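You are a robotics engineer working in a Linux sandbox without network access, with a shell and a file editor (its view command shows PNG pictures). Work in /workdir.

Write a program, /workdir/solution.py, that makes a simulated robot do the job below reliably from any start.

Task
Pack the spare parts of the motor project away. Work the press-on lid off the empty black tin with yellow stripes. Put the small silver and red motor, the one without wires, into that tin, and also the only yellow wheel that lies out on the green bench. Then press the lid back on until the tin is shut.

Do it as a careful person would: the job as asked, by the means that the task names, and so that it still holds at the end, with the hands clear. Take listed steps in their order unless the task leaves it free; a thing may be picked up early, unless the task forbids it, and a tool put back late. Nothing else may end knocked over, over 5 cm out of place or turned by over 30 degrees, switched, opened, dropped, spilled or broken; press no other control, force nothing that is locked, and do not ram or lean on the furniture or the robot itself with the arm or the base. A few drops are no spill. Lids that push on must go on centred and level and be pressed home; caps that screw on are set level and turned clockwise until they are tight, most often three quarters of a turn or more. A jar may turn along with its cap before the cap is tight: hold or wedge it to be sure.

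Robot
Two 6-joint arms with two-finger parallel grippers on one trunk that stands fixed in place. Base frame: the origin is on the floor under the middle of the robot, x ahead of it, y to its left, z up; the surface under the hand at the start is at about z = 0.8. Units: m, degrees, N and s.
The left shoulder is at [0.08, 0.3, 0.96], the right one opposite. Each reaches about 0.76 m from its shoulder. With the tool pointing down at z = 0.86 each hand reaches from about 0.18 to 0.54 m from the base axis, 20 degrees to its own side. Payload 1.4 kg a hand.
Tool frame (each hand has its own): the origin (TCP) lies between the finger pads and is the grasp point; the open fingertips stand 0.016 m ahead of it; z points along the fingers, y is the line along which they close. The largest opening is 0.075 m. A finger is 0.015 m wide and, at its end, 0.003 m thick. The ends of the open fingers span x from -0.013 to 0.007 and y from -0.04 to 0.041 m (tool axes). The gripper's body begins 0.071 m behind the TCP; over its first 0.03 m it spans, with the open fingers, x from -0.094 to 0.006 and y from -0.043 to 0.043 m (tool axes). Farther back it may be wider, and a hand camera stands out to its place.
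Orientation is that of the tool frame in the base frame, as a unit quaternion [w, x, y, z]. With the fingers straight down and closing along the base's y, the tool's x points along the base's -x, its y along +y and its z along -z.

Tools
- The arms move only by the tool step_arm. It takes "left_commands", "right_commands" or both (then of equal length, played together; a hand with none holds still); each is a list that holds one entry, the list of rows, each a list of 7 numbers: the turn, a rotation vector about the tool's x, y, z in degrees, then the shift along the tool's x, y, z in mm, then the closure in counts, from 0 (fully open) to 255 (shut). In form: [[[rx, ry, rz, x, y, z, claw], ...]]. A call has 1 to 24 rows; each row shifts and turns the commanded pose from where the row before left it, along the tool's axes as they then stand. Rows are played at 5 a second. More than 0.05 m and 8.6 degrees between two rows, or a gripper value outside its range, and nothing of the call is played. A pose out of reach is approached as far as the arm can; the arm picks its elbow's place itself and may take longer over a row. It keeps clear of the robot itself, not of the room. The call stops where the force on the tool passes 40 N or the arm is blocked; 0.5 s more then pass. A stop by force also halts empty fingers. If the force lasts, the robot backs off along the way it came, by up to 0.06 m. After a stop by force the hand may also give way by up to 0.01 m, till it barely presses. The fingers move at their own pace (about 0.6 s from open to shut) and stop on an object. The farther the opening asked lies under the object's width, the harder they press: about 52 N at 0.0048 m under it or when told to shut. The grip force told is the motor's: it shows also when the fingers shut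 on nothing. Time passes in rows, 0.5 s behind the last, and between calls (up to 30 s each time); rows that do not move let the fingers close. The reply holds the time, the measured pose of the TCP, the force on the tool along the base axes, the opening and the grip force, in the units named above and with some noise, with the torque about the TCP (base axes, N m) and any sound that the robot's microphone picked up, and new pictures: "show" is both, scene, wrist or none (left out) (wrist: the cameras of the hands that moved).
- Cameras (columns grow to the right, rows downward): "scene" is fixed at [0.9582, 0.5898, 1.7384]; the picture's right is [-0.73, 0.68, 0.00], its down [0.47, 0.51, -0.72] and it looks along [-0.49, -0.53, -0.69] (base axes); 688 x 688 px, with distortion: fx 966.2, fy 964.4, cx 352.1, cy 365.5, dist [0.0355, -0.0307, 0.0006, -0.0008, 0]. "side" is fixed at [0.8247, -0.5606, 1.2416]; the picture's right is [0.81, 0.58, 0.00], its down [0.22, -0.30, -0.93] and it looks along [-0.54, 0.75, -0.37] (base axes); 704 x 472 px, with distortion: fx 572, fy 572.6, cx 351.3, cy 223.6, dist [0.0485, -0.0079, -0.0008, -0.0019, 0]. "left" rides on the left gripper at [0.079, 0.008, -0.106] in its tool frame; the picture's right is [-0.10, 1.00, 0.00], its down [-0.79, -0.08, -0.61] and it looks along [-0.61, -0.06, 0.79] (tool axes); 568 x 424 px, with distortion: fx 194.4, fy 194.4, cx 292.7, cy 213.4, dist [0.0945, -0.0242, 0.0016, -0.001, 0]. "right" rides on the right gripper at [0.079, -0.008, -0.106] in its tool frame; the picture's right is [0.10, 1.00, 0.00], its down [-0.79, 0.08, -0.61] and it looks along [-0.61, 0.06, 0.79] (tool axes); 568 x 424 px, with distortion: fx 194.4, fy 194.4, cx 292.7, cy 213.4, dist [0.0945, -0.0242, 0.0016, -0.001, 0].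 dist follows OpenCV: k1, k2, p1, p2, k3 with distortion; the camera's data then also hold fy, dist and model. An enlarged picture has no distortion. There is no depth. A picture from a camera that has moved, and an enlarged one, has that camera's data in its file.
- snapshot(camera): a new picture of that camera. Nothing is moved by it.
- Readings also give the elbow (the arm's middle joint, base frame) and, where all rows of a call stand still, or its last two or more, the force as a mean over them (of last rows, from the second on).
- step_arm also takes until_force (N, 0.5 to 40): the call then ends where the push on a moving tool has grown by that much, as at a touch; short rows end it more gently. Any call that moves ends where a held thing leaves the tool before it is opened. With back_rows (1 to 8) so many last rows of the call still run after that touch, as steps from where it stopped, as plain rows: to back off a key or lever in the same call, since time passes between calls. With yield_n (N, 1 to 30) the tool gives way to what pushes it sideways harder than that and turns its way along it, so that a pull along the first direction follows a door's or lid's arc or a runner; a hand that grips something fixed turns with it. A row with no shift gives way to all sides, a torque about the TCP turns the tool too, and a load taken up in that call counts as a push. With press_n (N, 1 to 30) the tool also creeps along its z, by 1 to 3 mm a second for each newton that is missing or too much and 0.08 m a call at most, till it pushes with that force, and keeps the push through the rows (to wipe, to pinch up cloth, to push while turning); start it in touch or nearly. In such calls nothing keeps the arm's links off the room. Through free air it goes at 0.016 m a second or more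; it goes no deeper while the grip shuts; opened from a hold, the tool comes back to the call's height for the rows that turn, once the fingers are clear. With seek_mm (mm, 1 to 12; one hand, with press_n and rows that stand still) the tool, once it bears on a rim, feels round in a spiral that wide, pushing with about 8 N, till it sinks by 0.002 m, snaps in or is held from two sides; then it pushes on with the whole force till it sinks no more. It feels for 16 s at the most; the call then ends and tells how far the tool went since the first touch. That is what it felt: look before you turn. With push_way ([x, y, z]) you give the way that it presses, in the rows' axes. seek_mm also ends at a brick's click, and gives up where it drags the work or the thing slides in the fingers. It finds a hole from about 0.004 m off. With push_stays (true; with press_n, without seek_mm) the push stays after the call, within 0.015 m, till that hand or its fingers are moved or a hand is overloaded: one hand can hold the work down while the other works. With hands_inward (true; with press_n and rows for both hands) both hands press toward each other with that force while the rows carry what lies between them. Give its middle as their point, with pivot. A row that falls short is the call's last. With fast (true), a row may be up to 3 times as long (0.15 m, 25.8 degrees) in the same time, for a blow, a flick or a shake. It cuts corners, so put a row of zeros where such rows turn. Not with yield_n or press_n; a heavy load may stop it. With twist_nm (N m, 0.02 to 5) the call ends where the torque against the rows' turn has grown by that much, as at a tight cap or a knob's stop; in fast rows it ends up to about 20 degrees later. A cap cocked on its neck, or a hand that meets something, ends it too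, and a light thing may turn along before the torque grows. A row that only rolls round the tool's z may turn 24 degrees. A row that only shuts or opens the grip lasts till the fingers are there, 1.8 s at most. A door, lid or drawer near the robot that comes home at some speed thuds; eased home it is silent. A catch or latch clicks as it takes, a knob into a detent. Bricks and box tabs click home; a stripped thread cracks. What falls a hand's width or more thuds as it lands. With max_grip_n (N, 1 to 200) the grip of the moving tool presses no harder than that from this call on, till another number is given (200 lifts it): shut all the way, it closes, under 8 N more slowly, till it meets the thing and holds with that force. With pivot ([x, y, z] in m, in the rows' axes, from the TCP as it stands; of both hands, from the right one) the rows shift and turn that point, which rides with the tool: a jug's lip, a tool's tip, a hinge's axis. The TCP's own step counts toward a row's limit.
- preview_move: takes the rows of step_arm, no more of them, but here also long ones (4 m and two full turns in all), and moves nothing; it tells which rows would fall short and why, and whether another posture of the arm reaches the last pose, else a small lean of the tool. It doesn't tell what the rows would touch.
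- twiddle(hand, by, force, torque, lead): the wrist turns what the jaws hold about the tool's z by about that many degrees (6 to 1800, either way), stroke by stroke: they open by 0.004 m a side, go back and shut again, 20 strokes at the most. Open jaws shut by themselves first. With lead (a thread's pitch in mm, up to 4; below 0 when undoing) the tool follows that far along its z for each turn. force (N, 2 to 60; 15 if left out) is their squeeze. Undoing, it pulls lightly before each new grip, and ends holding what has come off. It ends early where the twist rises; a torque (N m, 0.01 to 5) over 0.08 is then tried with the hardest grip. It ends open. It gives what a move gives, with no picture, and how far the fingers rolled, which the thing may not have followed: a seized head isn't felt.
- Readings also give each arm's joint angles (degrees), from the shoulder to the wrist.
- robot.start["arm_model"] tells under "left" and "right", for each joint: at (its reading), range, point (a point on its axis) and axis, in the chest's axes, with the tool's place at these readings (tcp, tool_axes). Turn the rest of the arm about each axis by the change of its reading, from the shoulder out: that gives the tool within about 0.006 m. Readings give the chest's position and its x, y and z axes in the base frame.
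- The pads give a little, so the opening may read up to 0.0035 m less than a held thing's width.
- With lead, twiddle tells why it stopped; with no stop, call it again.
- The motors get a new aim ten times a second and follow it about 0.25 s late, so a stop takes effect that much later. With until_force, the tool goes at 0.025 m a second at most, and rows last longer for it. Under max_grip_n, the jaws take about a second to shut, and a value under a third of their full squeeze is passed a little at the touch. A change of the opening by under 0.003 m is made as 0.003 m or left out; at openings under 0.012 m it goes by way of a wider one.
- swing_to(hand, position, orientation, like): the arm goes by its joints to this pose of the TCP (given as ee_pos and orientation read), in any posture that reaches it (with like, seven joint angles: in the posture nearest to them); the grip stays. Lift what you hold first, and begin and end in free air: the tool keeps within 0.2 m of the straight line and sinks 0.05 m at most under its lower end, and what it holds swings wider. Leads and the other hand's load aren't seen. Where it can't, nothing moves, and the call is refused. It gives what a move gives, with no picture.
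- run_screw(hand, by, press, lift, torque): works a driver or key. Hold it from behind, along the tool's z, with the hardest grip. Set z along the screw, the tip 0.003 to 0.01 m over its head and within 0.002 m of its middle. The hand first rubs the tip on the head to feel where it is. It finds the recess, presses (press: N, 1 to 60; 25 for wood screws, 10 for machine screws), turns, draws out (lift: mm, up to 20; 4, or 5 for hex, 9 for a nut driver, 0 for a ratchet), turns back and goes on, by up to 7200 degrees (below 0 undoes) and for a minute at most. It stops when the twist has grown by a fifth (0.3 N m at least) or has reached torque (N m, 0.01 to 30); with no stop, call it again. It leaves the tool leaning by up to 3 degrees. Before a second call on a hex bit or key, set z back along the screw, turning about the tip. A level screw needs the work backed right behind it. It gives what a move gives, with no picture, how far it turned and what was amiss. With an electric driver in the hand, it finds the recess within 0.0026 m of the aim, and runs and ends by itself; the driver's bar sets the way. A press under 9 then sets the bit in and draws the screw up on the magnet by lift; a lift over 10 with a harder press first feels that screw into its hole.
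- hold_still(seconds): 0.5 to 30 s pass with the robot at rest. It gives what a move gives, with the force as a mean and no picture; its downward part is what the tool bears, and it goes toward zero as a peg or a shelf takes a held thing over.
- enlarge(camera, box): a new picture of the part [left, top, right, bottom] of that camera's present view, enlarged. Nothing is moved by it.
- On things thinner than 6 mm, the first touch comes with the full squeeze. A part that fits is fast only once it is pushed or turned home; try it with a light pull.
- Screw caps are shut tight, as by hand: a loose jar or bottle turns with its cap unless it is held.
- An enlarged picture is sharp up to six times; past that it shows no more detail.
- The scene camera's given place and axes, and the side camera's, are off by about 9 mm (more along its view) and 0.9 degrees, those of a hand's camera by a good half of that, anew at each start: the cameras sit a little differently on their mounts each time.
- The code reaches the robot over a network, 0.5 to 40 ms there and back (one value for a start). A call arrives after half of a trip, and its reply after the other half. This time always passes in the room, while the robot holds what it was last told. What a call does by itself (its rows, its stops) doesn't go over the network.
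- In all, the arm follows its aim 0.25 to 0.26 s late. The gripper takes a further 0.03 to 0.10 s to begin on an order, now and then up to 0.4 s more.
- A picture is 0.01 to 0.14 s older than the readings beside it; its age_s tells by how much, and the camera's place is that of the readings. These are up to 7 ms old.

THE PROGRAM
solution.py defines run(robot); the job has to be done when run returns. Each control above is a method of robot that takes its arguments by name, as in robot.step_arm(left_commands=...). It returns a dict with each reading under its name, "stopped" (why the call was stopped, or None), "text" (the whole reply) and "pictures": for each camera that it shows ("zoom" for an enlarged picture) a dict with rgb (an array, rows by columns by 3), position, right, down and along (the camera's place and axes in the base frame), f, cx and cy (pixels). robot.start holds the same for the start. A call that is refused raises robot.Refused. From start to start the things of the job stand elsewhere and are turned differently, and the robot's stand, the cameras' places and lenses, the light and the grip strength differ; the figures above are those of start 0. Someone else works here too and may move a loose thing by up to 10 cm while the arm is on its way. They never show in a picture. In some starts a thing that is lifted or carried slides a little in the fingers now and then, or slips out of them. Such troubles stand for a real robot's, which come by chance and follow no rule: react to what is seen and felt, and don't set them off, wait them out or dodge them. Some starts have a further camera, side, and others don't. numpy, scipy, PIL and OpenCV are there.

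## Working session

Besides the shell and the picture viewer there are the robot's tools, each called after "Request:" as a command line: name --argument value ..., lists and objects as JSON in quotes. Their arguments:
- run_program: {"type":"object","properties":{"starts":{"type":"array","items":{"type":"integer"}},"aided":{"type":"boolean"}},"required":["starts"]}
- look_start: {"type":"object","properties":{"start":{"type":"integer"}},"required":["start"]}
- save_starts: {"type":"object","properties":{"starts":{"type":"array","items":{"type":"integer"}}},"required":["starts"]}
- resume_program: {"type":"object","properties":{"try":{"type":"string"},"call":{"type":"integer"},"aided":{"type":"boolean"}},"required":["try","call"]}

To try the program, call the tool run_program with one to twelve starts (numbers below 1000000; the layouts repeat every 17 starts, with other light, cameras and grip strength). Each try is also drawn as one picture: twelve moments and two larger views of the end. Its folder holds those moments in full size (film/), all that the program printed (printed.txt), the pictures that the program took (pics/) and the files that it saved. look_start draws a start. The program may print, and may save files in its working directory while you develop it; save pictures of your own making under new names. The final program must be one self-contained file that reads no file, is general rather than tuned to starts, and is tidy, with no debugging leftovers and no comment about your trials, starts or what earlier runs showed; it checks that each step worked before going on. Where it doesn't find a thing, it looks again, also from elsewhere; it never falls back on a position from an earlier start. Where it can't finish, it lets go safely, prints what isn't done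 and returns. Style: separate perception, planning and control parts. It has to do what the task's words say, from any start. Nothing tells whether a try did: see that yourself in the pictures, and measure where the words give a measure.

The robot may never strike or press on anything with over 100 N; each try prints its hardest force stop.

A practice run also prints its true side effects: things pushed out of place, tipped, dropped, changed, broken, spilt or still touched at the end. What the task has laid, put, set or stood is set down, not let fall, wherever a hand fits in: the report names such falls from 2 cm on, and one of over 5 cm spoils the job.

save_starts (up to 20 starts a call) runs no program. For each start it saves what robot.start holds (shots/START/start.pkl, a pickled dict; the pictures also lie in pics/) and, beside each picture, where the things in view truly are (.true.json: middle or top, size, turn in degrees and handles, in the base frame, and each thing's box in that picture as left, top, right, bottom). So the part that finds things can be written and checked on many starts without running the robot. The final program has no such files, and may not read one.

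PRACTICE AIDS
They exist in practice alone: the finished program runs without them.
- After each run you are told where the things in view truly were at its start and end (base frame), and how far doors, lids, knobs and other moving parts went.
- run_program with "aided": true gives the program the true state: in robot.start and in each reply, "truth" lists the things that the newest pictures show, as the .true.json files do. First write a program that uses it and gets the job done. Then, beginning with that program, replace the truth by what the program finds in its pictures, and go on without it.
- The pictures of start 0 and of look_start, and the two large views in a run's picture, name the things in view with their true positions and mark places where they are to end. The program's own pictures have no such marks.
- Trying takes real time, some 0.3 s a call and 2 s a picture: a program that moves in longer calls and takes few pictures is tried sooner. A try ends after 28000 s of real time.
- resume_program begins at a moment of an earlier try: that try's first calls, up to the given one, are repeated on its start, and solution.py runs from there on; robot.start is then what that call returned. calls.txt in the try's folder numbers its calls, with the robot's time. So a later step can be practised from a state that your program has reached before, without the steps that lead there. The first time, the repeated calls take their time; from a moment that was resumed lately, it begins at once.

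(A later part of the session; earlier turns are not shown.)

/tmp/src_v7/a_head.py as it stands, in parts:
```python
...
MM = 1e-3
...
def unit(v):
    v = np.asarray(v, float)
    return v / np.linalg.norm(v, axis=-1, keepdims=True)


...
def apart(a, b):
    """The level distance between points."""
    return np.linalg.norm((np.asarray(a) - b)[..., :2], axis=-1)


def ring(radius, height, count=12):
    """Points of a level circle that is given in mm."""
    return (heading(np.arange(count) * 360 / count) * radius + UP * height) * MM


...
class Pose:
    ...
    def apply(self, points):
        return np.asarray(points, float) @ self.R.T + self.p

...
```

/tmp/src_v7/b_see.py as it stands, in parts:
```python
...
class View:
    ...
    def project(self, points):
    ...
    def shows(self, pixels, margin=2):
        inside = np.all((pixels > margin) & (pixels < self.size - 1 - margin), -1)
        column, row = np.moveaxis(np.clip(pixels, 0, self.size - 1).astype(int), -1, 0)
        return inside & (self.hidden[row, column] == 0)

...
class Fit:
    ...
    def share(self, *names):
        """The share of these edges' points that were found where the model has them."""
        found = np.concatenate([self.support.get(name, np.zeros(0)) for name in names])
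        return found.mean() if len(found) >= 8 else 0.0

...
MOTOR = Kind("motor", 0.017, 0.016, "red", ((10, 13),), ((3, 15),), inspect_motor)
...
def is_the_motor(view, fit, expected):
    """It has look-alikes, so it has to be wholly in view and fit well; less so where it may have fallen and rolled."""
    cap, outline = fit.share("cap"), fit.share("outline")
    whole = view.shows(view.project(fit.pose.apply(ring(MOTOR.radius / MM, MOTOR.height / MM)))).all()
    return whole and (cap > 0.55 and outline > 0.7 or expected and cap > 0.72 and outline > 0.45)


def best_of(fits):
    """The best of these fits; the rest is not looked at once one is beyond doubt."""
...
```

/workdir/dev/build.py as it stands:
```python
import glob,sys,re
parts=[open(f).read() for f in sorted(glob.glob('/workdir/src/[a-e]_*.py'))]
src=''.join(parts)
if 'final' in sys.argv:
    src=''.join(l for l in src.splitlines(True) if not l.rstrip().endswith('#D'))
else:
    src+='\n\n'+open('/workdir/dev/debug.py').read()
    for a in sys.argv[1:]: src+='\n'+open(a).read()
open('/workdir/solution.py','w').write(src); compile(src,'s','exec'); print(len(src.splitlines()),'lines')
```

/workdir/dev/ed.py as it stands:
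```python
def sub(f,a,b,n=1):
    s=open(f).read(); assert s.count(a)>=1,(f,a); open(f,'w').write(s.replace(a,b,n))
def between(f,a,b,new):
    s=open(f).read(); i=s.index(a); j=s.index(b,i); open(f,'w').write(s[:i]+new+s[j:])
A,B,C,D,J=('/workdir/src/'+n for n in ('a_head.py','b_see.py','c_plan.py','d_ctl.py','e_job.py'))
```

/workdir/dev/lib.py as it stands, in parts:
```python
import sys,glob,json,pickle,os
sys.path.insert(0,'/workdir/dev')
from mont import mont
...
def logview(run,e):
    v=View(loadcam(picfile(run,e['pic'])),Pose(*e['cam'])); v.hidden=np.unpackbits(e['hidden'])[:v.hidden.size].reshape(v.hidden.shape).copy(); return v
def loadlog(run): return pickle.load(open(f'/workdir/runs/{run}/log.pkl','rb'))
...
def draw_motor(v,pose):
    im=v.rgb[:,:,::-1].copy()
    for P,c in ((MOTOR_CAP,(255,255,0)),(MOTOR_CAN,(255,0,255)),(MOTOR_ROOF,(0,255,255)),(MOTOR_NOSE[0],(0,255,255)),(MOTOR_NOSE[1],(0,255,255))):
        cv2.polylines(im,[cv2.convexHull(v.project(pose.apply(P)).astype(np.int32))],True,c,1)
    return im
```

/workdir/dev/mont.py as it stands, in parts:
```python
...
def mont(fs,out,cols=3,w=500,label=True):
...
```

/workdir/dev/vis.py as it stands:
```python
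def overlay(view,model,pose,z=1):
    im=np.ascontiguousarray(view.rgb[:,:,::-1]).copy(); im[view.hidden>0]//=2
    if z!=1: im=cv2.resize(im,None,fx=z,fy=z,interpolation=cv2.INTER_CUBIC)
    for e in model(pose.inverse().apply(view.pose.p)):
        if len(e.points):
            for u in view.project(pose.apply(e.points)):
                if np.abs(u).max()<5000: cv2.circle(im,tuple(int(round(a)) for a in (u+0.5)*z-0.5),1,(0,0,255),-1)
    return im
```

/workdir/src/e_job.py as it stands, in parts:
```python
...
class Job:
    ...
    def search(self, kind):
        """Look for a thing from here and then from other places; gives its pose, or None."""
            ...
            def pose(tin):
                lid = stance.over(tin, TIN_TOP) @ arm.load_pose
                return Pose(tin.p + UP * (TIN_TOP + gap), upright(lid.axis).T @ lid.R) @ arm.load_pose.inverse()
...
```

View /workdir/runs/053_start275/film.png

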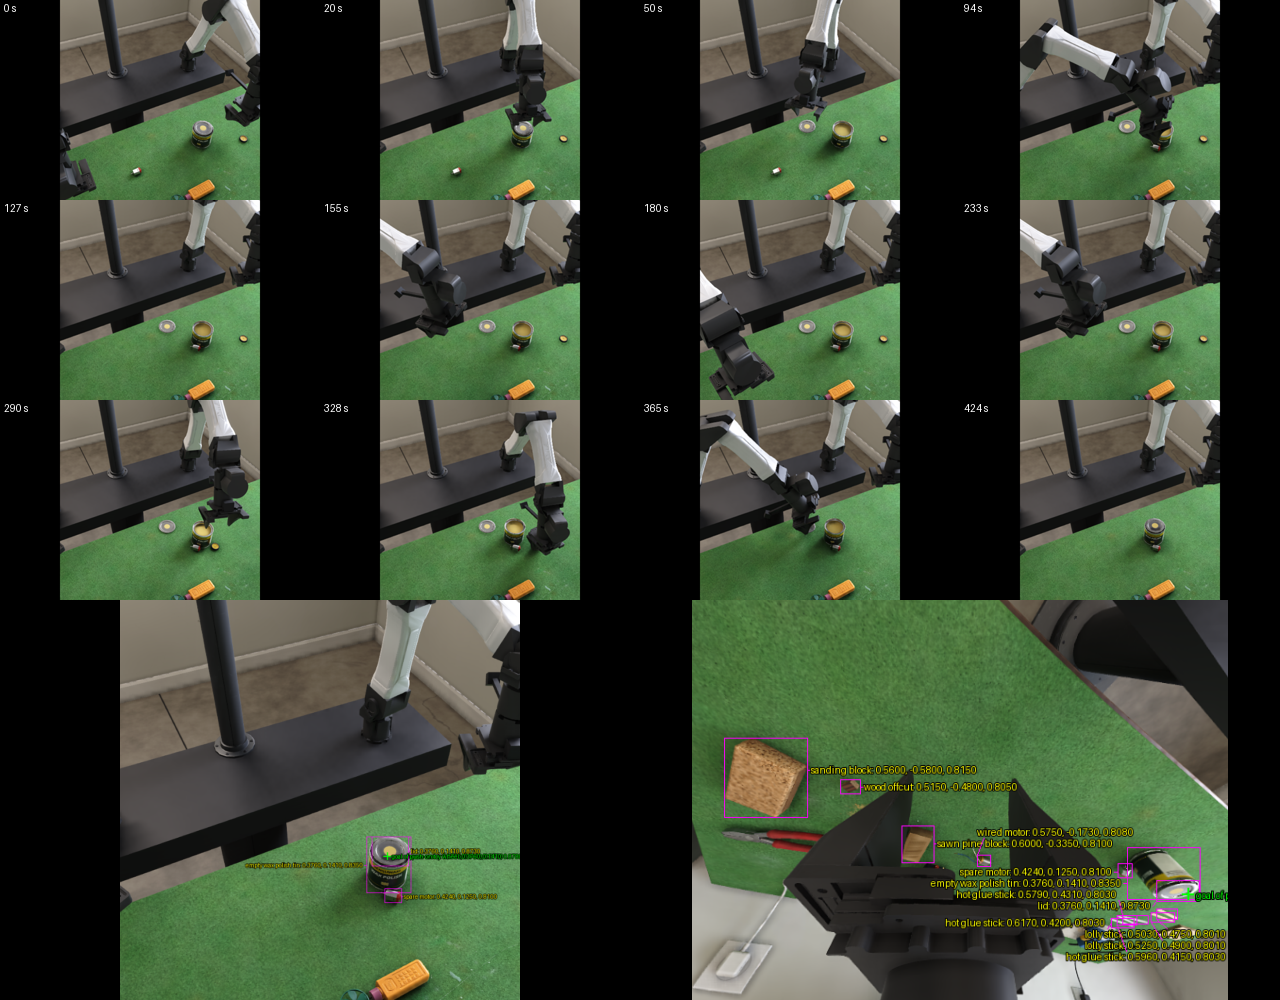

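```bash
cd /workdir && cat src/b_see.py
```

```text
# ---------------------------------------------------------------- perception: pictures and edge fitting

def given_pose(picture):
    axes = np.column_stack([picture["right"], picture["down"], picture["along"]])
    return Pose(np.array(picture["position"], float), Rotation.from_matrix(axes).as_matrix())


class View:
    """One picture, its camera, and maps of the colours that matter here."""

    def __init__(self, picture, pose=None):
        self.pose = pose or given_pose(picture)
        self.focal = np.array([picture["f"], picture.get("fy", picture["f"])])
        self.centre = np.array([picture["cx"], picture["cy"]])
        self.dist = np.asarray(picture.get("dist", np.zeros(5)), float)
        self.rgb = picture["rgb"]
        self.size = np.array(self.rgb.shape[1::-1])
        self.hidden = np.zeros(self.rgb.shape[:2], np.uint8)
        red, green, blue = cv2.split(cv2.GaussianBlur(self.rgb.astype(np.float32), (0, 0), 0.8))
        total = red + green + blue + 45
        self.maps = {
            "bench": np.clip((green - np.maximum(red, blue)) / total / 0.2, 0, 1),
            "yellow": np.clip((np.minimum(red, green) - blue - 2 * np.maximum(green - red, 0)) / total / 0.1, 0, 1),
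            "red": np.clip((red - green - 1.5 * np.abs(green - blue)) / total / 0.12, 0, 1),
            "warm": (red - blue) / 100,
            "light": total / 500,
        }
        self.maps["green"] = np.clip(self.maps["bench"] * 3 - 0.5, 0, 1)

    def depth(self, points):
        return (np.asarray(points, float) - self.pose.p) @ self.pose.axis

    def project(self, points):
        local = (np.asarray(points, float) - self.pose.p) @ self.pose.R
        depth = np.maximum(local[..., 2], 1e-3)
        x, y = local[..., 0] / depth, local[..., 1] / depth
        k1, k2, p1, p2, _ = self.dist
        r2 = np.minimum(x * x + y * y, 4.0)
        k = 1 + k1 * r2 + k2 * r2 * r2
        bent = [x * k + 2 * p1 * x * y + p2 * (r2 + 2 * x * x), y * k + p1 * (r2 + 2 * y * y) + 2 * p2 * x * y]
        return np.stack(bent, -1) * self.focal + self.centre

    def ray(self, pixels):
        """Directions in the base frame, scaled to unit depth."""
        flat = (np.asarray(pixels, float).reshape(-1, 1, 2) - self.centre) / self.focal
        xy = cv2.undistortPoints(flat, np.eye(3), self.dist).reshape(np.shape(pixels))
        return np.concatenate([xy, np.ones_like(xy[..., :1])], -1) @ self.pose.R.T

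    def on_level(self, pixels, height):
        rays = self.ray(pixels)
        return self.pose.p + rays * ((height - self.pose.p[2]) / rays[..., 2:])

    def scale(self, point):
        """Pixels per metre at a point."""
        return self.focal[0] / max(self.depth(point), 0.02)

    def shows(self, pixels, margin=2):
        inside = np.all((pixels > margin) & (pixels < self.size - 1 - margin), -1)
        column, row = np.moveaxis(np.clip(pixels, 0, self.size - 1).astype(int), -1, 0)
        return inside & (self.hidden[row, column] == 0)

    def sample(self, name, pixels):
        return map_coordinates(self.maps[name], [pixels[..., 1], pixels[..., 0]], order=1, mode="nearest")

    def colour(self, name, points):
        """A map's value where these points are seen; zero where they are out of sight."""
        pixels = self.project(points)
        return self.sample(name, pixels) * self.shows(pixels)

    def hide(self, solids, margin=0.0):
        """Leave out the pixels that these convex solids may cover."""
        for corners in solids:
            corners = corners[self.depth(corners) > 0.01]
            if len(corners) > 2:
                hull = cv2.convexHull(np.clip(self.project(corners), -2e4, 2e4).astype(np.int32))
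                cv2.fillConvexPoly(self.hidden, hull, 1)
                width = min(2 * margin * self.scale(corners.mean(0)), 200)
                cv2.polylines(self.hidden, [hull], True, 1, max(1, int(width)))

    def without(self, solid):
        other = copy.copy(self)
        other.hidden = self.hidden.copy()
        other.hide([solid])
        return other


@dataclass
class Edge:
    """A model edge: points, their tangents, and the way in which the named map rises across it (zero: either way)."""
    name: str
    points: np.ndarray
    tangents: np.ndarray
    rising: np.ndarray
    channel: str
    weight: float = 1.0

    def part(self, keep):
        return Edge(self.name, self.points[keep], self.tangents[keep], self.rising[keep], self.channel, self.weight)


@dataclass
class Fit:
    pose: Pose
    support: dict
    offset: np.ndarray = None

    def share(self, *names):
        """The share of these edges' points that were found where the model has them."""
        found = np.concatenate([self.support.get(name, np.zeros(0)) for name in names])
        return found.mean() if len(found) >= 8 else 0.0

    @property
    def quality(self):
        return np.mean([self.share(name) for name in self.support] or [0.0])


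def find_edge(view, pose, edge, reach):
    """Search across a model edge; gives its points, their image normals, where they were found, and how clearly."""
    pixels = view.project(pose.apply(edge.points))
    along = unit(view.project(pose.apply(edge.points + edge.tangents * 1e-4)) - pixels + 1e-12)
    normals = along[:, ::-1] * [1, -1]
    side = np.sum(normals * (view.project(pose.apply(edge.points + edge.rising * 1e-4)) - pixels), 1)
    normals *= np.where(side < 0, -1, 1)[:, None]
    keep = view.shows(pixels)
    pixels, normals, along = pixels[keep], normals[keep], along[keep]
    steps = np.arange(-int(reach) - 4, int(reach) + 4.1, 0.5)
    line = pixels[:, None] + steps[None, :, None] * normals[:, None]
    profile = np.mean([view.sample(edge.channel, line + k * along[:, None]) for k in (-1.5, 0, 1.5)], 0)
    slope = gaussian_filter1d(profile, 2.0, axis=1, order=1, mode="nearest") * 2
    if not edge.rising.any():
        slope = np.abs(slope)
    score = slope * view.shows(line) * np.exp(-0.5 * (steps / (reach + 1)) ** 2) * (np.abs(steps) <= reach)
    rows, best = np.arange(len(pixels)), np.clip(score.argmax(1), 1, len(steps) - 2)
    before, peak, after = (slope[rows, best + k] for k in (-1, 0, 1))
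    fine = np.clip(0.5 * (before - after) / np.minimum(before - 2 * peak + after, -1e-9), -1, 1)
    found = pixels + (steps[best] + 0.5 * fine)[:, None] * normals
    clarity = np.clip(peak / 0.05 - 0.3, 0, 1) * (score[rows, best] > 0)
    return edge.points[keep], normals, found, clarity


def fit_model(view, model, guess, slack, reaches=(20, 12, 7, 4, 2.5), play=0.3):
    """Fit a rigid edge model. `slack` is how far the pose may leave the guess (three shifts and three turns),
    and `play` how far an edge may lie from the model's (mm)."""
    state, nudges, support = np.zeros(6), np.eye(6) * 1e-5, {}
    prior, tolerance = 1 / np.square(slack), max(1.3, play * MM * view.scale(guess.p))
    for reach in np.maximum(reaches, tolerance):
        pose = guess.moved(state[:3], state[3:])
        edges = [e for e in model(pose.inverse().apply(view.pose.p)) if len(e.points)]
        matches = [find_edge(view, pose, e, reach) for e in edges]
        if sum(len(m[0]) for m in matches) < 12:
            return Fit(pose, {})
        points, normals, found, clarity = (np.concatenate(part) for part in zip(*matches))
        trust = clarity * np.concatenate([np.full(len(m[0]), e.weight) for e, m in zip(edges, matches)])

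        def misfit(x):
            return np.sum((view.project(guess.moved(x[:3], x[3:]).apply(points)) - found) * normals, 1)

        for spread in np.geomspace(reach, max(reach / 4, 0.6), 5):
            error = misfit(state)
            jacobian = np.column_stack([(misfit(state + d) - error) / 1e-5 for d in nudges])
            weights = trust / (1 + (error / spread) ** 2) ** 2 / (spread + 1) ** 2
            normal_matrix = jacobian.T @ (jacobian * weights[:, None]) + np.diag(prior)
            state -= np.linalg.solve(normal_matrix, jacobian.T @ (weights * error) + prior * state)
        good = (np.abs(misfit(state)) < tolerance) & (clarity > 0.2)
        parts = np.split(good, np.cumsum([len(m[0]) for m in matches])[:-1])
        support = {e.name: part for e, part in zip(edges, parts)}
    return Fit(guess.moved(state[:3], state[3:]), support)


def outlines(mask, least):
    contours, _ = cv2.findContours(mask.astype(np.uint8), cv2.RETR_EXTERNAL, cv2.CHAIN_APPROX_NONE)
    return [c[:, 0].astype(np.float32) for c in contours if len(c) >= 8 and cv2.contourArea(c) >= least]


def yellow_discs(view, radius):
    """Where level yellow discs of this radius (mm) would lie; tried at several strengths, since glare pales them."""
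    hue, saturation, value = cv2.split(cv2.cvtColor(cv2.GaussianBlur(view.rgb, (0, 0), 0.7), cv2.COLOR_RGB2HSV))
    yellow = (hue >= 13) & (hue <= 37) & (value > 50)
    found = []
    for outline in (c for level in (115, 80, 55, 35) for c in outlines(yellow & (saturation > level), 150)):
        if view.ray(outline)[:, 2].max() > -0.1:
            continue
        level = view.pose.p[2] - 0.1
        flat = (view.on_level(outline, level)[:, :2] / MM).astype(np.float32)
        centre, axes, _ = cv2.fitEllipse(flat)
        filled = cv2.contourArea(flat) / (np.pi / 4 * axes[0] * axes[1] + 1e-9)
        if min(axes) > 0.65 * max(axes) and 0.9 < filled < 1.1:
            way = np.array([centre[0] * MM, centre[1] * MM, level]) - view.pose.p
            breadth = np.ptp(flat @ unit(np.cross(UP, way) + 1e-9)[:2])
            middle = view.pose.p + way * 2 * radius / breadth
            if all(np.linalg.norm(middle - other) > 0.004 for other in found):
                found.append(middle)
    return found


# ---------------------------------------------------------------- perception: the things and their shapes

SHAPE = dict(dot=[10.86, 73.32], lid=[31.7, 74.5], rim=[36.2, 70.3], band=[35.55, 65.1], foot=[36.33, 5.0],
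             flank=[35.6, 0], mouth=[28.92, 66.9], dish=[12.1, 6.6], tyre=[14.88, 5.55], tread=[14.95, 0.55],
             loose_dot=[10.86, 1.8], loose_top=[31.7, 3.0], loose_foot=[31.7, 2.0])


def circle(name, channel, radial, axial=0.0, count=90, weight=1.0):
    """The level circle SHAPE[name]; the map rises `radial` outward and `axial` upward across it."""
    out = heading(np.arange(count) * 360 / count)
    return Edge(name, ring(*SHAPE[name], count), np.cross(UP, out), out * radial + UP * axial, channel, weight)


def far_half(edge, eye, sign=1):
    return edge.part(sign * np.sum((edge.points - eye)[:, :2] * edge.points[:, :2], 1) > 0)


def in_sight(edge, eye, cylinders):
    """The part of an edge that no upright cylinder (radius, bottom, top) hides from the eye."""
    keep = np.ones(len(edge.points), bool)
    way = eye - edge.points
    for radius, bottom, top in np.array(cylinders) * MM:
        ends = np.sort((np.array([bottom, top]) - edge.points[:, 2:]) / (way[:, 2:] + 1e-12), 1)
        low, high = np.clip(ends, 0, 1).T
        nearest = -np.sum(edge.points[:, :2] * way[:, :2], 1) / np.sum(way[:, :2] ** 2, 1)
        passing = edge.points[:, :2] + np.clip(nearest, low, high)[:, None] * way[:, :2]
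        keep &= (high <= low) | (np.linalg.norm(passing, axis=1) > radius)
    return edge.part(keep)


def sight_radius(edge, eye, height):
    """How far from the axis (mm) the lines of sight to an edge pass this height (mm)."""
    return apart(eye + (edge.points - eye) * ((height * MM - eye[2]) / (edge.points[:, 2:] - eye[2])), 0) / MM


def flanks(eye, radius, heights):
    """The two straight outlines of an upright cylinder."""
    spread = np.degrees(np.arccos(min(radius * MM / np.hypot(*eye[:2]), 1.0)))
    out = heading(bearing(eye) + np.repeat([-spread, spread], len(heights)))
    points = (out * radius + np.outer(np.tile(heights, 2), UP)) * MM
    return Edge("flank", points, np.tile(UP, (len(out), 1)), out, "bench", 0.5)


def tin_body(eye):
    collar = (37.5, 67.0, 71.0)
    return [
        circle("rim", "bench", 1, count=120),
        in_sight(circle("band", "warm", 0, -1), eye, [(35.0, 0, 69.5), (36.6, 68.0, 71.0)]),
        in_sight(circle("foot", "bench", 1, weight=0.5), eye, [(35.6, 4, 69), collar]),
        in_sight(flanks(eye, SHAPE["flank"][0], np.arange(10, 60, 2.0)), eye, [collar]),
    ]


def open_tin(eye):
    mouth = circle("mouth", "warm", -1)
    return tin_body(eye) + [mouth.part(sight_radius(mouth, eye, 71) < 32)]


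def shut_tin(eye):
    rim, *rest = tin_body(eye)
    lid = circle("lid", "bench", 1)
    return [in_sight(rim, eye, [(32.5, 71.5, 75.0)]), *rest, lid.part(sight_radius(lid, eye, 70) > 37.2),
            circle("dot", "warm", -1, count=60, weight=2.0)]


def loose_lid(eye):
    return [circle("loose_dot", "warm", -1, count=60, weight=2.0),
            far_half(circle("loose_top", "bench", 1), eye), far_half(circle("loose_foot", "bench", 1), eye, -1)]


def wheel(eye):
    return [circle("dish", "light", -1, count=60, weight=2.0),
            far_half(circle("tyre", "bench", 1), eye), far_half(circle("tread", "bench", 1), eye, -1)]


def lid_dot(_eye):
    return [circle("dot", "warm", -1, count=60)]


def crisp_dot(_eye):
    """Colour bleeds out of an over-exposed dot, which brightness does not."""
    return [circle("dot", "warm", -1, count=60, weight=0.1), circle("dot", "light", 0, count=60)]


def standing_slack(lean):
    """The slack of a round thing that may lean by about this much (radians)."""
    return [0.015, 0.015, 0.015, lean, lean, 1e-4]


def fits_from(view, model, guesses, disc, lean=0.06, play=0.3):
    """Fits that start from the yellow discs near the first guess and from the guesses, best first."""
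    radius, height = SHAPE[disc]
    discs = [Pose(middle - guesses[0].axis * height * MM, guesses[0].R) for middle in yellow_discs(view, radius)]
    seeds = [d for d in discs if np.linalg.norm(d.p - guesses[0].p) < 0.06][:2] + guesses
    fits = [fit_model(view, model, seed, standing_slack(lean), play=play) for seed in seeds]
    return sorted((f for f in fits if f.pose.angle_to(guesses[0]) < 4 * np.degrees(lean)), key=lambda f: -f.quality)


def lid_on_tin(view, guesses):
    """The tin and a lid that lies on it, each fitted by itself; the fit's `offset` is the lid's from its home."""
    for dot in fits_from(view, lid_dot, guesses, "dot", 0.02)[:1]:
        if dot.share("dot") > 0.7:
            dot.pose = fit_model(view, crisp_dot, dot.pose, standing_slack(0.02), (2.5, 2)).pose
            beside = view.without(dot.pose.apply(np.vstack([ring(32.5, z, 24) for z in (71.5, 75)])))
            fits = [fit_model(beside, tin_body, guess, standing_slack(0.03)) for guess in guesses + [dot.pose]]
            body, middle = max(fits, key=lambda f: f.quality), UP * SHAPE["dot"][1] * MM
            offset = dot.pose.apply(middle) - body.pose.apply(middle)
            on_top = apart(offset, 0) < 0.036 and abs(offset[2]) < 0.008
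            if on_top and body.share("band") > 0.5 and body.share("rim", "foot") > 0.4:
                return Fit(body.pose, {**body.support, **dot.support}, offset)
    return None


def inspect_tin(view, guesses):
    """The tin; its fit has an `offset` if the lid is on it, and none if it is open."""
    for fit in fits_from(view, shut_tin, guesses, "dot"):
        tall = fit.share("band", "flank") > 0.3 or fit.share("foot") > 0.5
        if tall and fit.share("dot") > 0.7 and fit.share("rim") > 0.45:
            parts = lid_on_tin(view, [fit.pose])
            if parts and np.linalg.norm(parts.offset) > 0.001:
                return parts
            return Fit(fit.pose, fit.support, parts.offset if parts else np.zeros(3))
    for fit in fits_from(view, open_tin, guesses, "mouth"):
        inside = view.project(fit.pose.apply(ring(19, 67, 24)))
        golden = view.sample("yellow", inside)[view.shows(inside)]
        hollow = len(golden) < 8 or golden.mean() > 0.65
        if hollow and fit.share("rim") > 0.45 and max(fit.share("mouth"), fit.share("band")) > 0.5:
            return lid_on_tin(view, [fit.pose]) or fit
    return lid_on_tin(view, guesses)


def inspect_lid(view, guesses):
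    fits = fits_from(view, loose_lid, guesses, "loose_dot", 0.1, play=0.8)
    return next((f for f in fits if f.share("loose_dot") > 0.6 and f.share("loose_top", "loose_foot") > 0.3), None)


def inspect_wheel(view, guesses):
    for fit in fits_from(view, wheel, guesses, "dish", play=0.8):
        dish, tyre = (view.colour("warm", fit.pose.apply(ring(r, 6))).mean() for r in (9, 13.4))
        if fit.share("dish") > 0.6 and fit.share("tyre", "tread") > 0.4 and dish > tyre + 0.1:
            return fit
    return None


def prism(ends, radius, angles):
    """Corners of a part of the motor, whose x runs from the shaft to the red cap; angles go round that axis."""
    angles = np.radians(angles)
    return np.array([[x, radius * np.cos(a), 7.6 + radius * np.sin(a)] for x in ends for a in angles]) * MM


FLATTED = (-50, -25, 0, 25, 50, 130, 155, 180, 205, 230)
MOTOR_CAN = prism((-11.75, 7.05), 9.4, FLATTED)
MOTOR_CAP = prism((7.05, 11.75), 9.4, FLATTED)
MOTOR_ROOF = prism((-11.75, 7.05), 9.4, (39, 50, 130, 141))
MOTOR_HALO = prism((-12, 19), 11, FLATTED)
MOTOR_NOSE = prism((-13.5, -11.75), 3, range(0, 360, 45)), prism((-20.7, -11.75), 1.3, range(0, 360, 60))


def inspect_motor(view, guesses):
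    """Match the motor's red cap, roof and shaft as regions; its sides only mirror the bench."""
    fits = (match_motor(view, guess) for guess in guesses)
    return max((f for f in fits if f and not has_amber_cap(view, f.pose)), key=lambda f: f.quality, default=None)


def has_amber_cap(view, motor):
    """That is what tells the wired motor from the spare one."""
    hull = cv2.convexHull(view.project(motor.apply(MOTOR_HALO)).astype(np.int32))
    halo = cv2.fillConvexPoly(np.zeros_like(view.hidden), hull, 1) > 0
    return np.sum(view.maps["yellow"][halo] > 0.99) > 0.13 * halo.sum()


def overlap(a, b):
    return np.minimum(a, b).sum() / (np.maximum(a, b).sum() + 1)


def match_motor(view, guess):
    pixels, zoom = 112, 1.6 / MM / view.scale(guess.p)
    corner = view.project(guess.p + UP * 0.008) - pixels / 2 / zoom
    warp = np.array([[zoom, 0, -zoom * corner[0]], [0, zoom, -zoom * corner[1]]])
    seen = 1 - view.hidden.astype(np.float32)
    solid = (1 - view.maps["green"]) * np.clip(4 * view.maps["light"] - 0.3, 0.3, 1)
    red, solid, seen = (cv2.warpAffine(m * seen, warp, (pixels, pixels)) for m in (view.maps["red"], solid, 1))

    def region(pose, corners):
        hull = cv2.convexHull(((view.project(pose.apply(corners)) - corner) * zoom * 16).astype(np.int32))
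        mask = cv2.fillConvexPoly(np.zeros((pixels, pixels), np.uint8), hull, 255, cv2.LINE_8, 4)
        return mask / np.float32(255) * seen

    def regions(pose):
        eye, clear = pose.inverse().apply(view.pose.p), 1 - region(pose, MOTOR_CAN)
        cap = region(pose, MOTOR_CAP) * (clear if eye[0] < 0.007 else 1)
        nose = np.maximum(*(region(pose, part) for part in MOTOR_NOSE)) * (clear if eye[0] > -0.012 else 1)
        return cap, np.max([cap, nose, region(pose, MOTOR_ROOF)], 0)

    def score(pose):
        cap, whole = regions(pose)
        agreement = (cap * (2.5 * red - 1)).sum() + (whole * (2 * solid - 1)).sum()
        return agreement / 1000 - 0.02 * ((pose.p[2] - guess.p[2]) / 0.01) ** 2

    starts = [guess]
    for patch, along in ((red, 0.010), (solid, 0.0)):
        if patch.sum() > 25:
            pixel = np.array([patch.sum(0), patch.sum(1)]) @ np.arange(pixels) / patch.sum() / zoom + corner
            foot = view.on_level(pixel, guess.p[2] + 0.012) - UP * 0.012
            starts += [Pose(foot - heading(yaw) * along, yawed(yaw)) for yaw in range(0, 360, 15)]
    best = max(starts, key=score)
    away, level = unit(best.p - view.pose.p) * 4, score(best)
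    for step in np.array([2, 1, 0.5, 0.25]) * MM:
        for _ in range(8):
            moves = [(way * step, 0 * UP) for way in (best.R[:, 0], best.R[:, 1], away)]
            moves += [(best.R[:, 1] * step * pivot, UP * step * 60) for pivot in (-0.6, 0)]
            trials = [best.moved(sign * shift, sign * spin) for shift, spin in moves for sign in (-1, 1)]
            scores = [score(trial) for trial in trials]
            if max(scores) <= level:
                break
            best, level = trials[np.argmax(scores)], max(scores)
    cap, whole = regions(best)
    near = cv2.dilate(whole, np.ones((15, 15), np.uint8))
    cap_match, outline = overlap(cap, red * near), overlap(whole, solid * near)
    fit = Fit(best, {"cap": np.full(8, cap_match), "outline": np.full(8, outline)})
    return fit if outline > 0.65 or outline > 0.5 and cap_match > 0.3 or outline > 0.3 and cap_match > 0.7 else None


@dataclass(frozen=True)
class Kind:
    """A thing of the job. `marks` are circles that bear its colour, `body` circles that lie within its outline."""
    name: str
    radius: float
    height: float
    colour: str
    marks: tuple
    body: tuple
    inspect: Callable

    @property
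    def middle(self):
        return UP * self.height / 2

    @property
    def bound(self):
        return np.hypot(self.radius, self.height / 2)


TIN = Kind("tin", 0.0365, 0.075, "yellow", ((4, 72), (36, 63)), ((30, 72), (30, 38), (30, 8)), inspect_tin)
LID = Kind("lid", 0.0355, 0.004, "yellow", ((4, 2),), ((14, 2), (26, 2)), inspect_lid)
WHEEL = Kind("wheel", 0.015, 0.007, "yellow", ((5, 6),), ((6, 6), (12, 5)), inspect_wheel)
MOTOR = Kind("motor", 0.017, 0.016, "red", ((10, 13),), ((3, 15),), inspect_motor)


def candidates(view, kind, places, count):
    """Those of the places where this picture most looks like the thing, best first."""
    places = places[view.shows(view.project(places + kind.middle))]
    marks = np.sort(view.colour(kind.colour, places[:, None] + np.vstack([ring(*m) for m in kind.marks])), 1)
    mark = marks[:, -2:].mean(1)
    places, mark = places[mark > 0.1], mark[mark > 0.1]
    body = view.project(places[:, None] + np.vstack([ring(*b) for b in kind.body]))
    solid = np.mean((1 - view.sample("green", body)) * np.where(view.shows(body), 1, 0.5), 1)
    sight = unit(places + kind.middle - view.pose.p)
    across = unit(np.cross(sight, UP) + 1e-9)
    halo = ring((kind.bound + 0.008) / MM, 0, 16)[:, :2] @ np.stack([across, np.cross(sight, across)], 1)
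    free = view.colour("green", (places + kind.middle)[:, None] + halo).mean(1)
    score = np.sqrt(mark) * solid ** 2 * free
    found = []
    while len(found) < count and score.max(initial=0) > 0.12:
        found.append(standing(places[score.argmax()]))
        score[apart(places, found[-1].p) < kind.bound + 0.01] = 0
    return found


def recognise(view, kind, guess):
    """The thing's fit in a close view of about the right place, or None."""
    span = (-kind.bound - 0.015, kind.bound + 0.015)
    places = bench_grid(span, span, 0.002) - UP * BENCH + guess.p
    others = [c for c in candidates(view, kind, places, 1) if apart(c.p, guess.p) > 0.002]
    return kind.inspect(view, [guess] + others)


def is_the_motor(view, fit, expected):
    """It has look-alikes, so it has to be wholly in view and fit well; less so where it may have fallen and rolled."""
    cap, outline = fit.share("cap"), fit.share("outline")
    whole = view.shows(view.project(fit.pose.apply(ring(MOTOR.radius / MM, MOTOR.height / MM)))).all()
    return whole and (cap > 0.55 and outline > 0.7 or expected and cap > 0.72 and outline > 0.45)


def best_of(fits):
    """The best of these fits; the rest is not looked at once one is beyond doubt."""
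    best = None
    for fit in filter(None, fits):
        best = fit if best is None or fit.quality > best.quality else best
        if best.quality > 0.75:
            break
    return best


def looks_bare(view, places, radius):
    """For each place, whether the bench is seen bare this far round it."""
    disc = np.vstack([ring(r, 0, int(r) + 1) for r in np.arange(0, radius / MM + 1, 6)])
    return (view.colour("green", places[:, None] + disc) > 0.3).mean(1) > 0.99


# ---------------------------------------------------------------- perception: the hand's own fingers

TIP = np.array([0.0, 0.0, 0.016])
FINGER_SECTIONS = ((0, -5, 2.7), (24, -31, 7), (43, -51, 14), (55, -72, 19), (62, -95, 21))


def finger_solids(width):
    """Each finger's corners in the tool frame, from its sections (back from the tip, far edge, thickness)."""
    return [np.array([[x, side * (width / MM / 2 + y), 16 - back] for back, far, thick in FINGER_SECTIONS
                      for x in (6, far) for y in (0, thick)]) * MM for side in (-1, 1)]


def fingertips(width):
    def model(_eye):
        back, edges = np.arange(2.0, 20.0, 0.75), []
        for name, side in (("minus", -1), ("plus", 1)):
            outer = [[6.0, side * (width / MM / 2 + 2.67 + 0.18 * b), 16 - b] for b in back]
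            apex = [[6.0, side * (width / MM / 2 + y), 15.6] for y in np.linspace(1.3, 1.9, 8)]
            edges += [Edge(name, np.array(outer) * MM, np.tile([0, side * 0.18, -1.0], (len(outer), 1)),
                           np.tile([0, side, 0.0], (len(outer), 1)), "bench"),
                      Edge(name + " tip", np.array(apex) * MM, np.tile([0, 1.0, 0], (8, 1)),
                           np.tile(UP, (8, 1)), "bench")]
        return edges
    return model


def find_fingertips(view, tool, width):
    """The tool's pose as this hand's camera sees it against the bench, or None."""
    grid = np.stack(np.meshgrid(*[np.arange(-85, 86)] * 2), -1).reshape(-1, 2)
    rays = []
    for side in (-1, 1):
        y = side * (width / MM / 2 + np.array([1.6, 2.0, 2.4, 2.8, 3.5, 1.6, 3.8, 4.4, 5.0, 6.2, -1.0]))
        z = [14.8, 13.0, 10.0, 6.0, 0.0, 17.2, 15.0, 11.0, 7.0, 0.0, 16.5]
        probes = view.project(tool.apply(np.column_stack([np.full(11, 6.0), y, z]) * MM))
        bench = np.minimum(view.sample("bench", probes[None] + grid[:, None]), 0.6)
        best = np.argmax(bench @ [-2, -1, -1, -1, -1, 2, 1, 1, 1, 0.5, 0.5])
        rays.append(unit(view.ray(probes[0] + grid[best])))
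    normal = unit(np.cross(*rays))
    across = unit(tool.R[:, 1] - normal * (normal @ tool.R[:, 1]))
    axes = turn(np.cross(tool.R[:, 1], across)) @ tool.R
    feet = [ray / np.linalg.norm(ray - across * (ray @ across)) for ray in rays]
    distance = (width + 3.2 * MM) / max((feet[1] - feet[0]) @ across, 1e-3)
    middle = view.pose.p + distance * (feet[0] + feet[1]) / 2
    guess = Pose(middle - axes @ np.array([6.0, 0, 14.8]) * MM, axes)
    fit = fit_model(view, fingertips(width), guess, [0.01] * 3 + [0.005] * 3, (7, 4, 2.5))
    trusted = all(fit.share(name) > 0.6 for name in ("minus", "plus", "minus tip", "plus tip"))
    return fit.pose if trusted and np.linalg.norm(fit.pose.p - tool.p) < 0.025 else None
```

```bash
cd /workdir && PYTHONPATH=dev python3 - <<'E'
from ed import *
sub(B,"return whole and (cap > 0.55 and outline > 0.7 or expected and cap > 0.72 and outline > 0.45)",
      "return whole and cap > 0.55 and (outline > 0.7 or expected and cap + outline > 1.18)")
E
python3 dev/build.py
# how would the relaxed rule have treated the matches logged so far, by distance from the true motor-free places
python3 - <<'E'
import glob,re,collections
n=collections.Counter()
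for f in sorted(glob.glob('/workdir/runs/0[45]*/printed.txt')):
    for l in open(f):
        m=re.search(r'see motor #\d+ \[\s*(\S+)\s+(\S+)\s+(\S+?)\s*\].*cap (\d+) outline (\d+)',l)
        if m:
            x,y,z,c,o=map(float,m.groups())
            if c>55 and o<=70 and c+o>118 and not (c>72 and o>45):
                n[(f.split('/')[3],round(x/25)*25,round(y/25)*25)]+=1
for k,v in sorted(n.items()): print(k,v)
E
grep -n "" runs/053_start275/calls.txt | sed -n '84,92p' | cut -c1-140
```

```text
1745 lines
('040_start108', 450, -75) 1
('043_start201', 375, 0) 1
('043_start211', 475, -25) 1
('046_start254', 475, 25) 1
('047_start254', 500, 25) 2
('047_start255', 500, -50) 1
('047_start259', 450, 75) 1
('047_start261', 400, -175) 1
('047_start261', 425, -175) 1
('048_start256', 425, -125) 1
('048_start256', 500, -50) 1
('051_start250', 325, 175) 1
('051_start265', 525, 175) 1
('051_start268', 350, 175) 1
('052_start272', 500, 25) 1
('052_start272', 525, 25) 1
('053_start270', 550, 0) 1
('053_start270', 600, 0) 1
('053_start274', 375, 175) 1
('053_start275', 400, 150) 3
('053_start275', 425, 125) 11
('053_start275', 425, 150) 4
('053_start275', 675, -500) 1
84:84 86.0 s step_arm
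85:85 88.1 s step_arm
86:86 88.1 s snapshot
87:87 89.3 s step_arm
88:88 90.4 s step_arm
89:89 91.5 s step_arm
90:90 93.5 s step_arm
91:91 93.5 s snapshot
92:92 94.1 s enlarge
```

```bash
cd /workdir && grep -nE "TEST|Setback|engage|DONE|gripped|see motor.*cap" runs/053_start270/printed.txt | cut -c1-130 | sed -n '1,75p'; cat dev/mont.py; sed -n 1,40p dev/debug.py
```

```text
4:[12]     see motor #8 [421.9 -88.6 801.5] lean 0.0 cap 91 outline 88
6:[14] DONE getting ready
7:[14] engage tin left -30 20 0.075 46 [475.6   70.53 800.  ]
31:[74] DONE taking the lid off
32:[74] engage motor right 0 10 0.046 182 [421.91 -88.61 800.  ]
33:[78]     see motor #25 [ 411.6 -106.2  803.3] lean 0.0 cap 82 outline 92
35:[81]     see motor #26 [ 414.  -105.9  799.9] lean 0.0 cap 76 outline 87
37:[83]     see motor #27 [ 414.  -106.1  800.7] lean 0.0 cap 76 outline 86
41:[91]     see motor #28 [ 414.1 -101.8  797.7] lean 0.0 cap 56 outline 82
43:[92]   gripped motor 0.019
44:[93] engage tin right 40 33 0.075 40 [472.32  60.31 800.  ]
46:[101] TEST DROP motor [-1.  0.  0.] 0.0
47:Setback: test drop
51:[112]     see motor #36 [ 583.2 -147.3  811.9] lean 0.0 cap 35 outline 66
55:[118]     see motor #42 [388.  64. 807.] lean 0.0 cap 79 outline 67
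59:[123]     see motor #47 [418.6  63.  800.8] lean 0.0 cap 82 outline 71
60:[123] engage motor left 180 -20 0.046 151 [418.63  63.   800.  ]
61:[126]     see motor #48 [420.6  62.5 808.7] lean 0.0 cap 78 outline 83
64:[128] engage motor left -30 45 0.046 128 [420.59  62.46 800.  ]
65:[131]     see motor #51 [418.3  67.7 804.6] lean 0.0 cap 75 outline 59
69:[138]     see motor #56 [548.6   5.6 807.3] lean 0.0 cap 68 outline 56
71:[140]     see motor #58 [540.3   7.6 809.8] lean 0.0 cap 70 outline 48
76:[146]     see motor #62 [597.4  -7.4 800.3] lean 0.0 cap 69 outline 62
77:[147]     see motor #63 [544.3  -7.7 804.8] lean 0.0 cap 51 outline 64
88:[161]   gripped motor 0.019
89:[162] engage tin left -30 23 0.075 46 [471.04  60.44 800.  ]
97:[180] DONE putting the motor in
98:[180] engage wheel left 0 20 0.05 192 [425.13 314.98 800.  ]
109:[199]   gripped wheel 0.0293
110:[200] engage tin left -30 23 0.075 46 [473.97  60.76 800.  ]
112:[205] TEST DROP wheel [ 0.64 -0.77  0.  ] 0.0
113:Setback: test drop
116:[214] engage tin left -30 20 0.075 46 [476.06  68.62 800.  ]
124:[232] engage wheel right 90 45 0.05 158 [495.79  17.6  800.  ]
132:Setback: the hand is tipping the wheel
134:[250] engage wheel right 70 45 0.05 157 [499.5   17.85 800.  ]
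143:Setback: the hand is tipping the wheel
145:[270] engage tin left -30 20 0.075 46 [453.38  93.54 800.  ]
148:[277] engage wheel right 50 38 0.05 152 [500.61  18.48 800.  ]
160:[296]   gripped wheel 0.0286
161:[297] engage tin right 60 33 0.075 38 [451.42  85.33 800.  ]
176:[321] DONE putting the wheel in
177:[321] engage lid left -30 20 0.075 192 [340.15 139.2  800.  ]
189:[343]   gripped lid 0.0685
192:[345] engage tin left -30 20.011663262807968 0.075 46 [443.4   78.24 800.  ]
214:[384] DONE pressing the lid on
import sys,cv2,glob,numpy as np
def mont(fs,out,cols=3,w=500,label=True):
    ims=[]
    for f in fs:
        im=cv2.imread(f) if isinstance(f,str) else f
        s=w/im.shape[1]; im=cv2.resize(im,None,fx=s,fy=s,interpolation=cv2.INTER_AREA)
        if isinstance(f,str) and label: cv2.putText(im,f.split('/')[-1][:-4],(5,18),0,0.55,(0,255,255),2)
        ims.append(im)
    rows=[]
    for i in range(0,len(ims),cols):
        g=ims[i:i+cols]; h=max(x.shape[0] for x in g)
        r=np.zeros((h,w*cols,3),np.uint8)
        for j,x in enumerate(g): r[:x.shape[0],j*w:j*w+x.shape[1]]=x[:,:w]
        rows.append(r)
    cv2.imwrite(out,np.vstack(rows))
if __name__=='__main__':
    cols,w=int(sys.argv[1]),int(sys.argv[2])
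    mont(sys.argv[3:],'/tmp/a.png',cols,w)
import pickle
np.set_printoptions(precision=2, suppress=True, linewidth=200)
STATS, LOG, SPY = [], [], {"n": 0, "truth": {}, "t": 0, "pic": 0}
class Spy:
    def __init__(s, r): s._r = r; s.start = r.start; s.Refused = r.Refused
    def __getattr__(s, name):
        def call(**k):
            SPY["n"] += 1
            r = getattr(s._r, name)(**k)
            SPY["t"] = r.get("time_s", SPY["t"])
            for c in r.get("pictures", {}): SPY["pic"] += 1
            for t in r.get("truth", []): SPY["truth"][t["name"]] = t
            return r
        return call
def dbg(*a): print("[%d]" % SPY["n"], *a)
def log_fit(kind, view, guess, fit, arm=None):
    if not view: return
    tp = lambda p: (p.p.copy(), p.R.copy())
    sh = fit and {n: round(float(fit.share(n)), 2) for n in fit.support}
    LOG.append(dict(pic=SPY["pic"], kind=kind.name, cam=tp(view.pose), guess=tp(guess), fit=fit and tp(fit.pose), share=sh,
                    hidden=np.packbits(view.hidden), tool=arm and tp(arm.pose), side=arm and arm.side, load=arm and arm.load and arm.load.name,
                    skew=arm and turn_vector(arm.skew.R), truth={k: v for k, v in SPY["truth"].items() if k in ("lid", "empty wax polish tin", "spare motor", "push-on toy wheel")}))
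    dbg("    see", kind.name, "#%d" % SPY["pic"], fit and (fit.pose.p / MM).round(1), fit and "lean %.1f" % fit.pose.lean, sh and " ".join("%s %d" % (k, v * 100) for k, v in sh.items()))
def finish():
    pickle.dump(LOG, open("log.pkl", "wb"))
    S = np.array(STATS or [(0, 0, 0)])
    print("calls", SPY["n"], "t", SPY["t"], "looks", len(LOG), "place: n", len(S), "iters %.1f" % S[:, 0].mean(), "unsettled", int((S[:, 1] > S[:, 2]).sum()))
    print("." * 1900)
```

```bash
cd /workdir && sed -n '64,88p' runs/053_start270/printed.txt | cut -c1-140; cat > /tmp/v.py <<'E'
import sys; sys.path.insert(0,'/workdir/dev')
from lib import *
run='053_start270'
ims=[]
for e in loadlog(run):
    if e['kind']=='motor' and 48<=e['pic']<=66:
        v=logview(run,e)
        im=draw_motor(v,Pose(*(e['fit'] or e['guess'])))
        cv2.putText(im,'#%d %s'%(e['pic'],'fit' if e['fit'] else 'none'),(5,40),0,1.2,(0,255,255),3)
        ims.append(im)
mont(ims,'/tmp/a.png',5,260)
E
python3 /tmp/v.py
```

```text
[128] engage motor left -30 45 0.046 128 [420.59  62.46 800.  ]
[131]     see motor #51 [418.3  67.7 804.6] lean 0.0 cap 75 outline 59
[133]     see tin #53 [471.   60.4 803.4] lean 2.6 rim 97 band 89 foot 78 flank 66 mouth 89
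[133]   room 0.007079842969376429
[136]     see motor #54 None None None
[138]     see motor #56 [548.6   5.6 807.3] lean 0.0 cap 68 outline 56
[139]     see motor #57 None None None
[140]     see motor #58 [540.3   7.6 809.8] lean 0.0 cap 70 outline 48
[140]     kept True
[140]   line_up motor h 53.1 err [-0.2  1.9 -3.1] [ 0.6  0.  -0.2]
[143]     see motor #59 None None None
[145]     see motor #61 None None None
[146]     see motor #62 [597.4  -7.4 800.3] lean 0.0 cap 69 outline 62
[147]     see motor #63 [544.3  -7.7 804.8] lean 0.0 cap 51 outline 64
[147]     kept True
[147]   line_up motor h 25.2 err [-0.3  1.3 -1.2] [0.1 0.2 0.4]
[155]     touch z [ 0.8 -1.2 -4.6 -8.1 -8.4 -8.6 -8.7] xy [-0.5 -0.4] [-0.4 -0.8] eased [-0.1 -0.8 -8.2]
[155]   floor -2.2
[156]     see motor #64 None None None
[158]     see motor #66 None None None
[159]     see motor #67 None None None
[160]     see motor #68 None None None
[160]     kept True
[160]   at bench motor [0.7 0.7]
[161]   gripped motor 0.019
```

View /tmp/a.png

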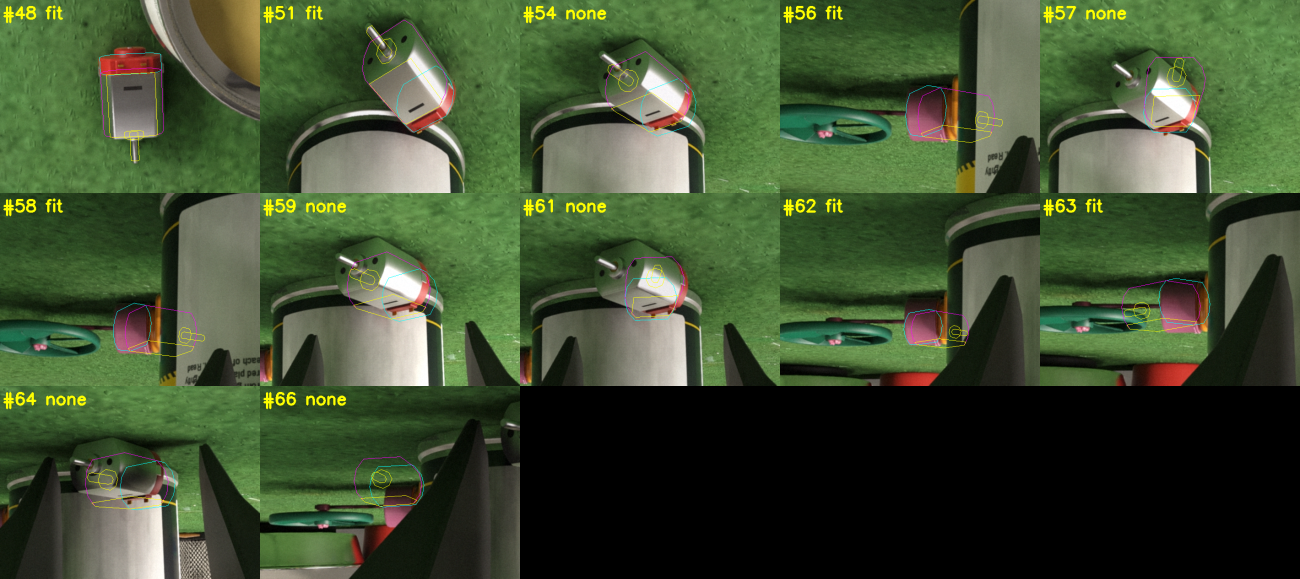

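```bash
cd /workdir && PYTHONPATH=dev python3 - <<'E'
from ed import *
between(B,'def is_the_motor(view, fit, expected):','def best_of(fits):','''def is_the_motor(view, fit, expected):
    """It has look-alikes, so it has to be wholly in view and fit well; less so from above, where it may have rolled."""
    cap, outline = fit.share("cap"), fit.share("outline")
    whole = view.shows(view.project(fit.pose.apply(ring(MOTOR.radius / MM, MOTOR.height / MM)))).all()
    from_above = unit(view.pose.p - fit.pose.p)[2] > 0.45
    return whole and cap > 0.55 and (outline > 0.7 or expected and from_above and cap + outline > 1.18)


''')
E
grep -n -A10 "^def is_the_motor" src/b_see.py
cat > /tmp/v.py <<'E'
import sys; sys.path.insert(0,'/workdir/dev')
from lib import *
ims=[]
for f in sorted(glob.glob('/workdir/runs/0[45]*/log.pkl')):
    run=f.split('/')[3]; last=[]
    for e in loadlog(run):
        if e['kind']=='motor' and e['fit'] and e['share'] and e['side'] is None:
            c,o=e['share']['cap'],e['share']['outline']; p=e['fit'][0]
            steep=unit(e['cam'][0]-p)[2]
            if c>.55 and o<=.7 and c+o>1.18 and steep>0.45 and all(apart(p,q)>0.03 for q in last):
                last.append(p)
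                try: v=logview(run,e)
                except Exception as x: continue
                im=cv2.resize(draw_motor(v,Pose(*e['fit'])),(400,300))
                cv2.putText(im,'%s %d %d'%(run[:3]+run[9:],p[0]*1000,p[1]*1000),(5,30),0,0.9,(0,255,255),2)
                cv2.putText(im,'%d %d'%(c*100,o*100),(5,290),0,0.9,(0,255,255),2)
                ims.append(im)
print(len(ims)); mont(ims,'/tmp/a.png',7,190)
E
python3 /tmp/v.py
```

```text
473:def is_the_motor(view, fit, expected):
474-    """It has look-alikes, so it has to be wholly in view and fit well; less so from above, where it may have rolled."""
475-    cap, outline = fit.share("cap"), fit.share("outline")
476-    whole = view.shows(view.project(fit.pose.apply(ring(MOTOR.radius / MM, MOTOR.height / MM)))).all()
477-    from_above = unit(view.pose.p - fit.pose.p)[2] > 0.45
478-    return whole and cap > 0.55 and (outline > 0.7 or expected and from_above and cap + outline > 1.18)
479-
480-
481-def best_of(fits):
482-    """The best of these fits; the rest is not looked at once one is beyond doubt."""
483-    best = None
27
```

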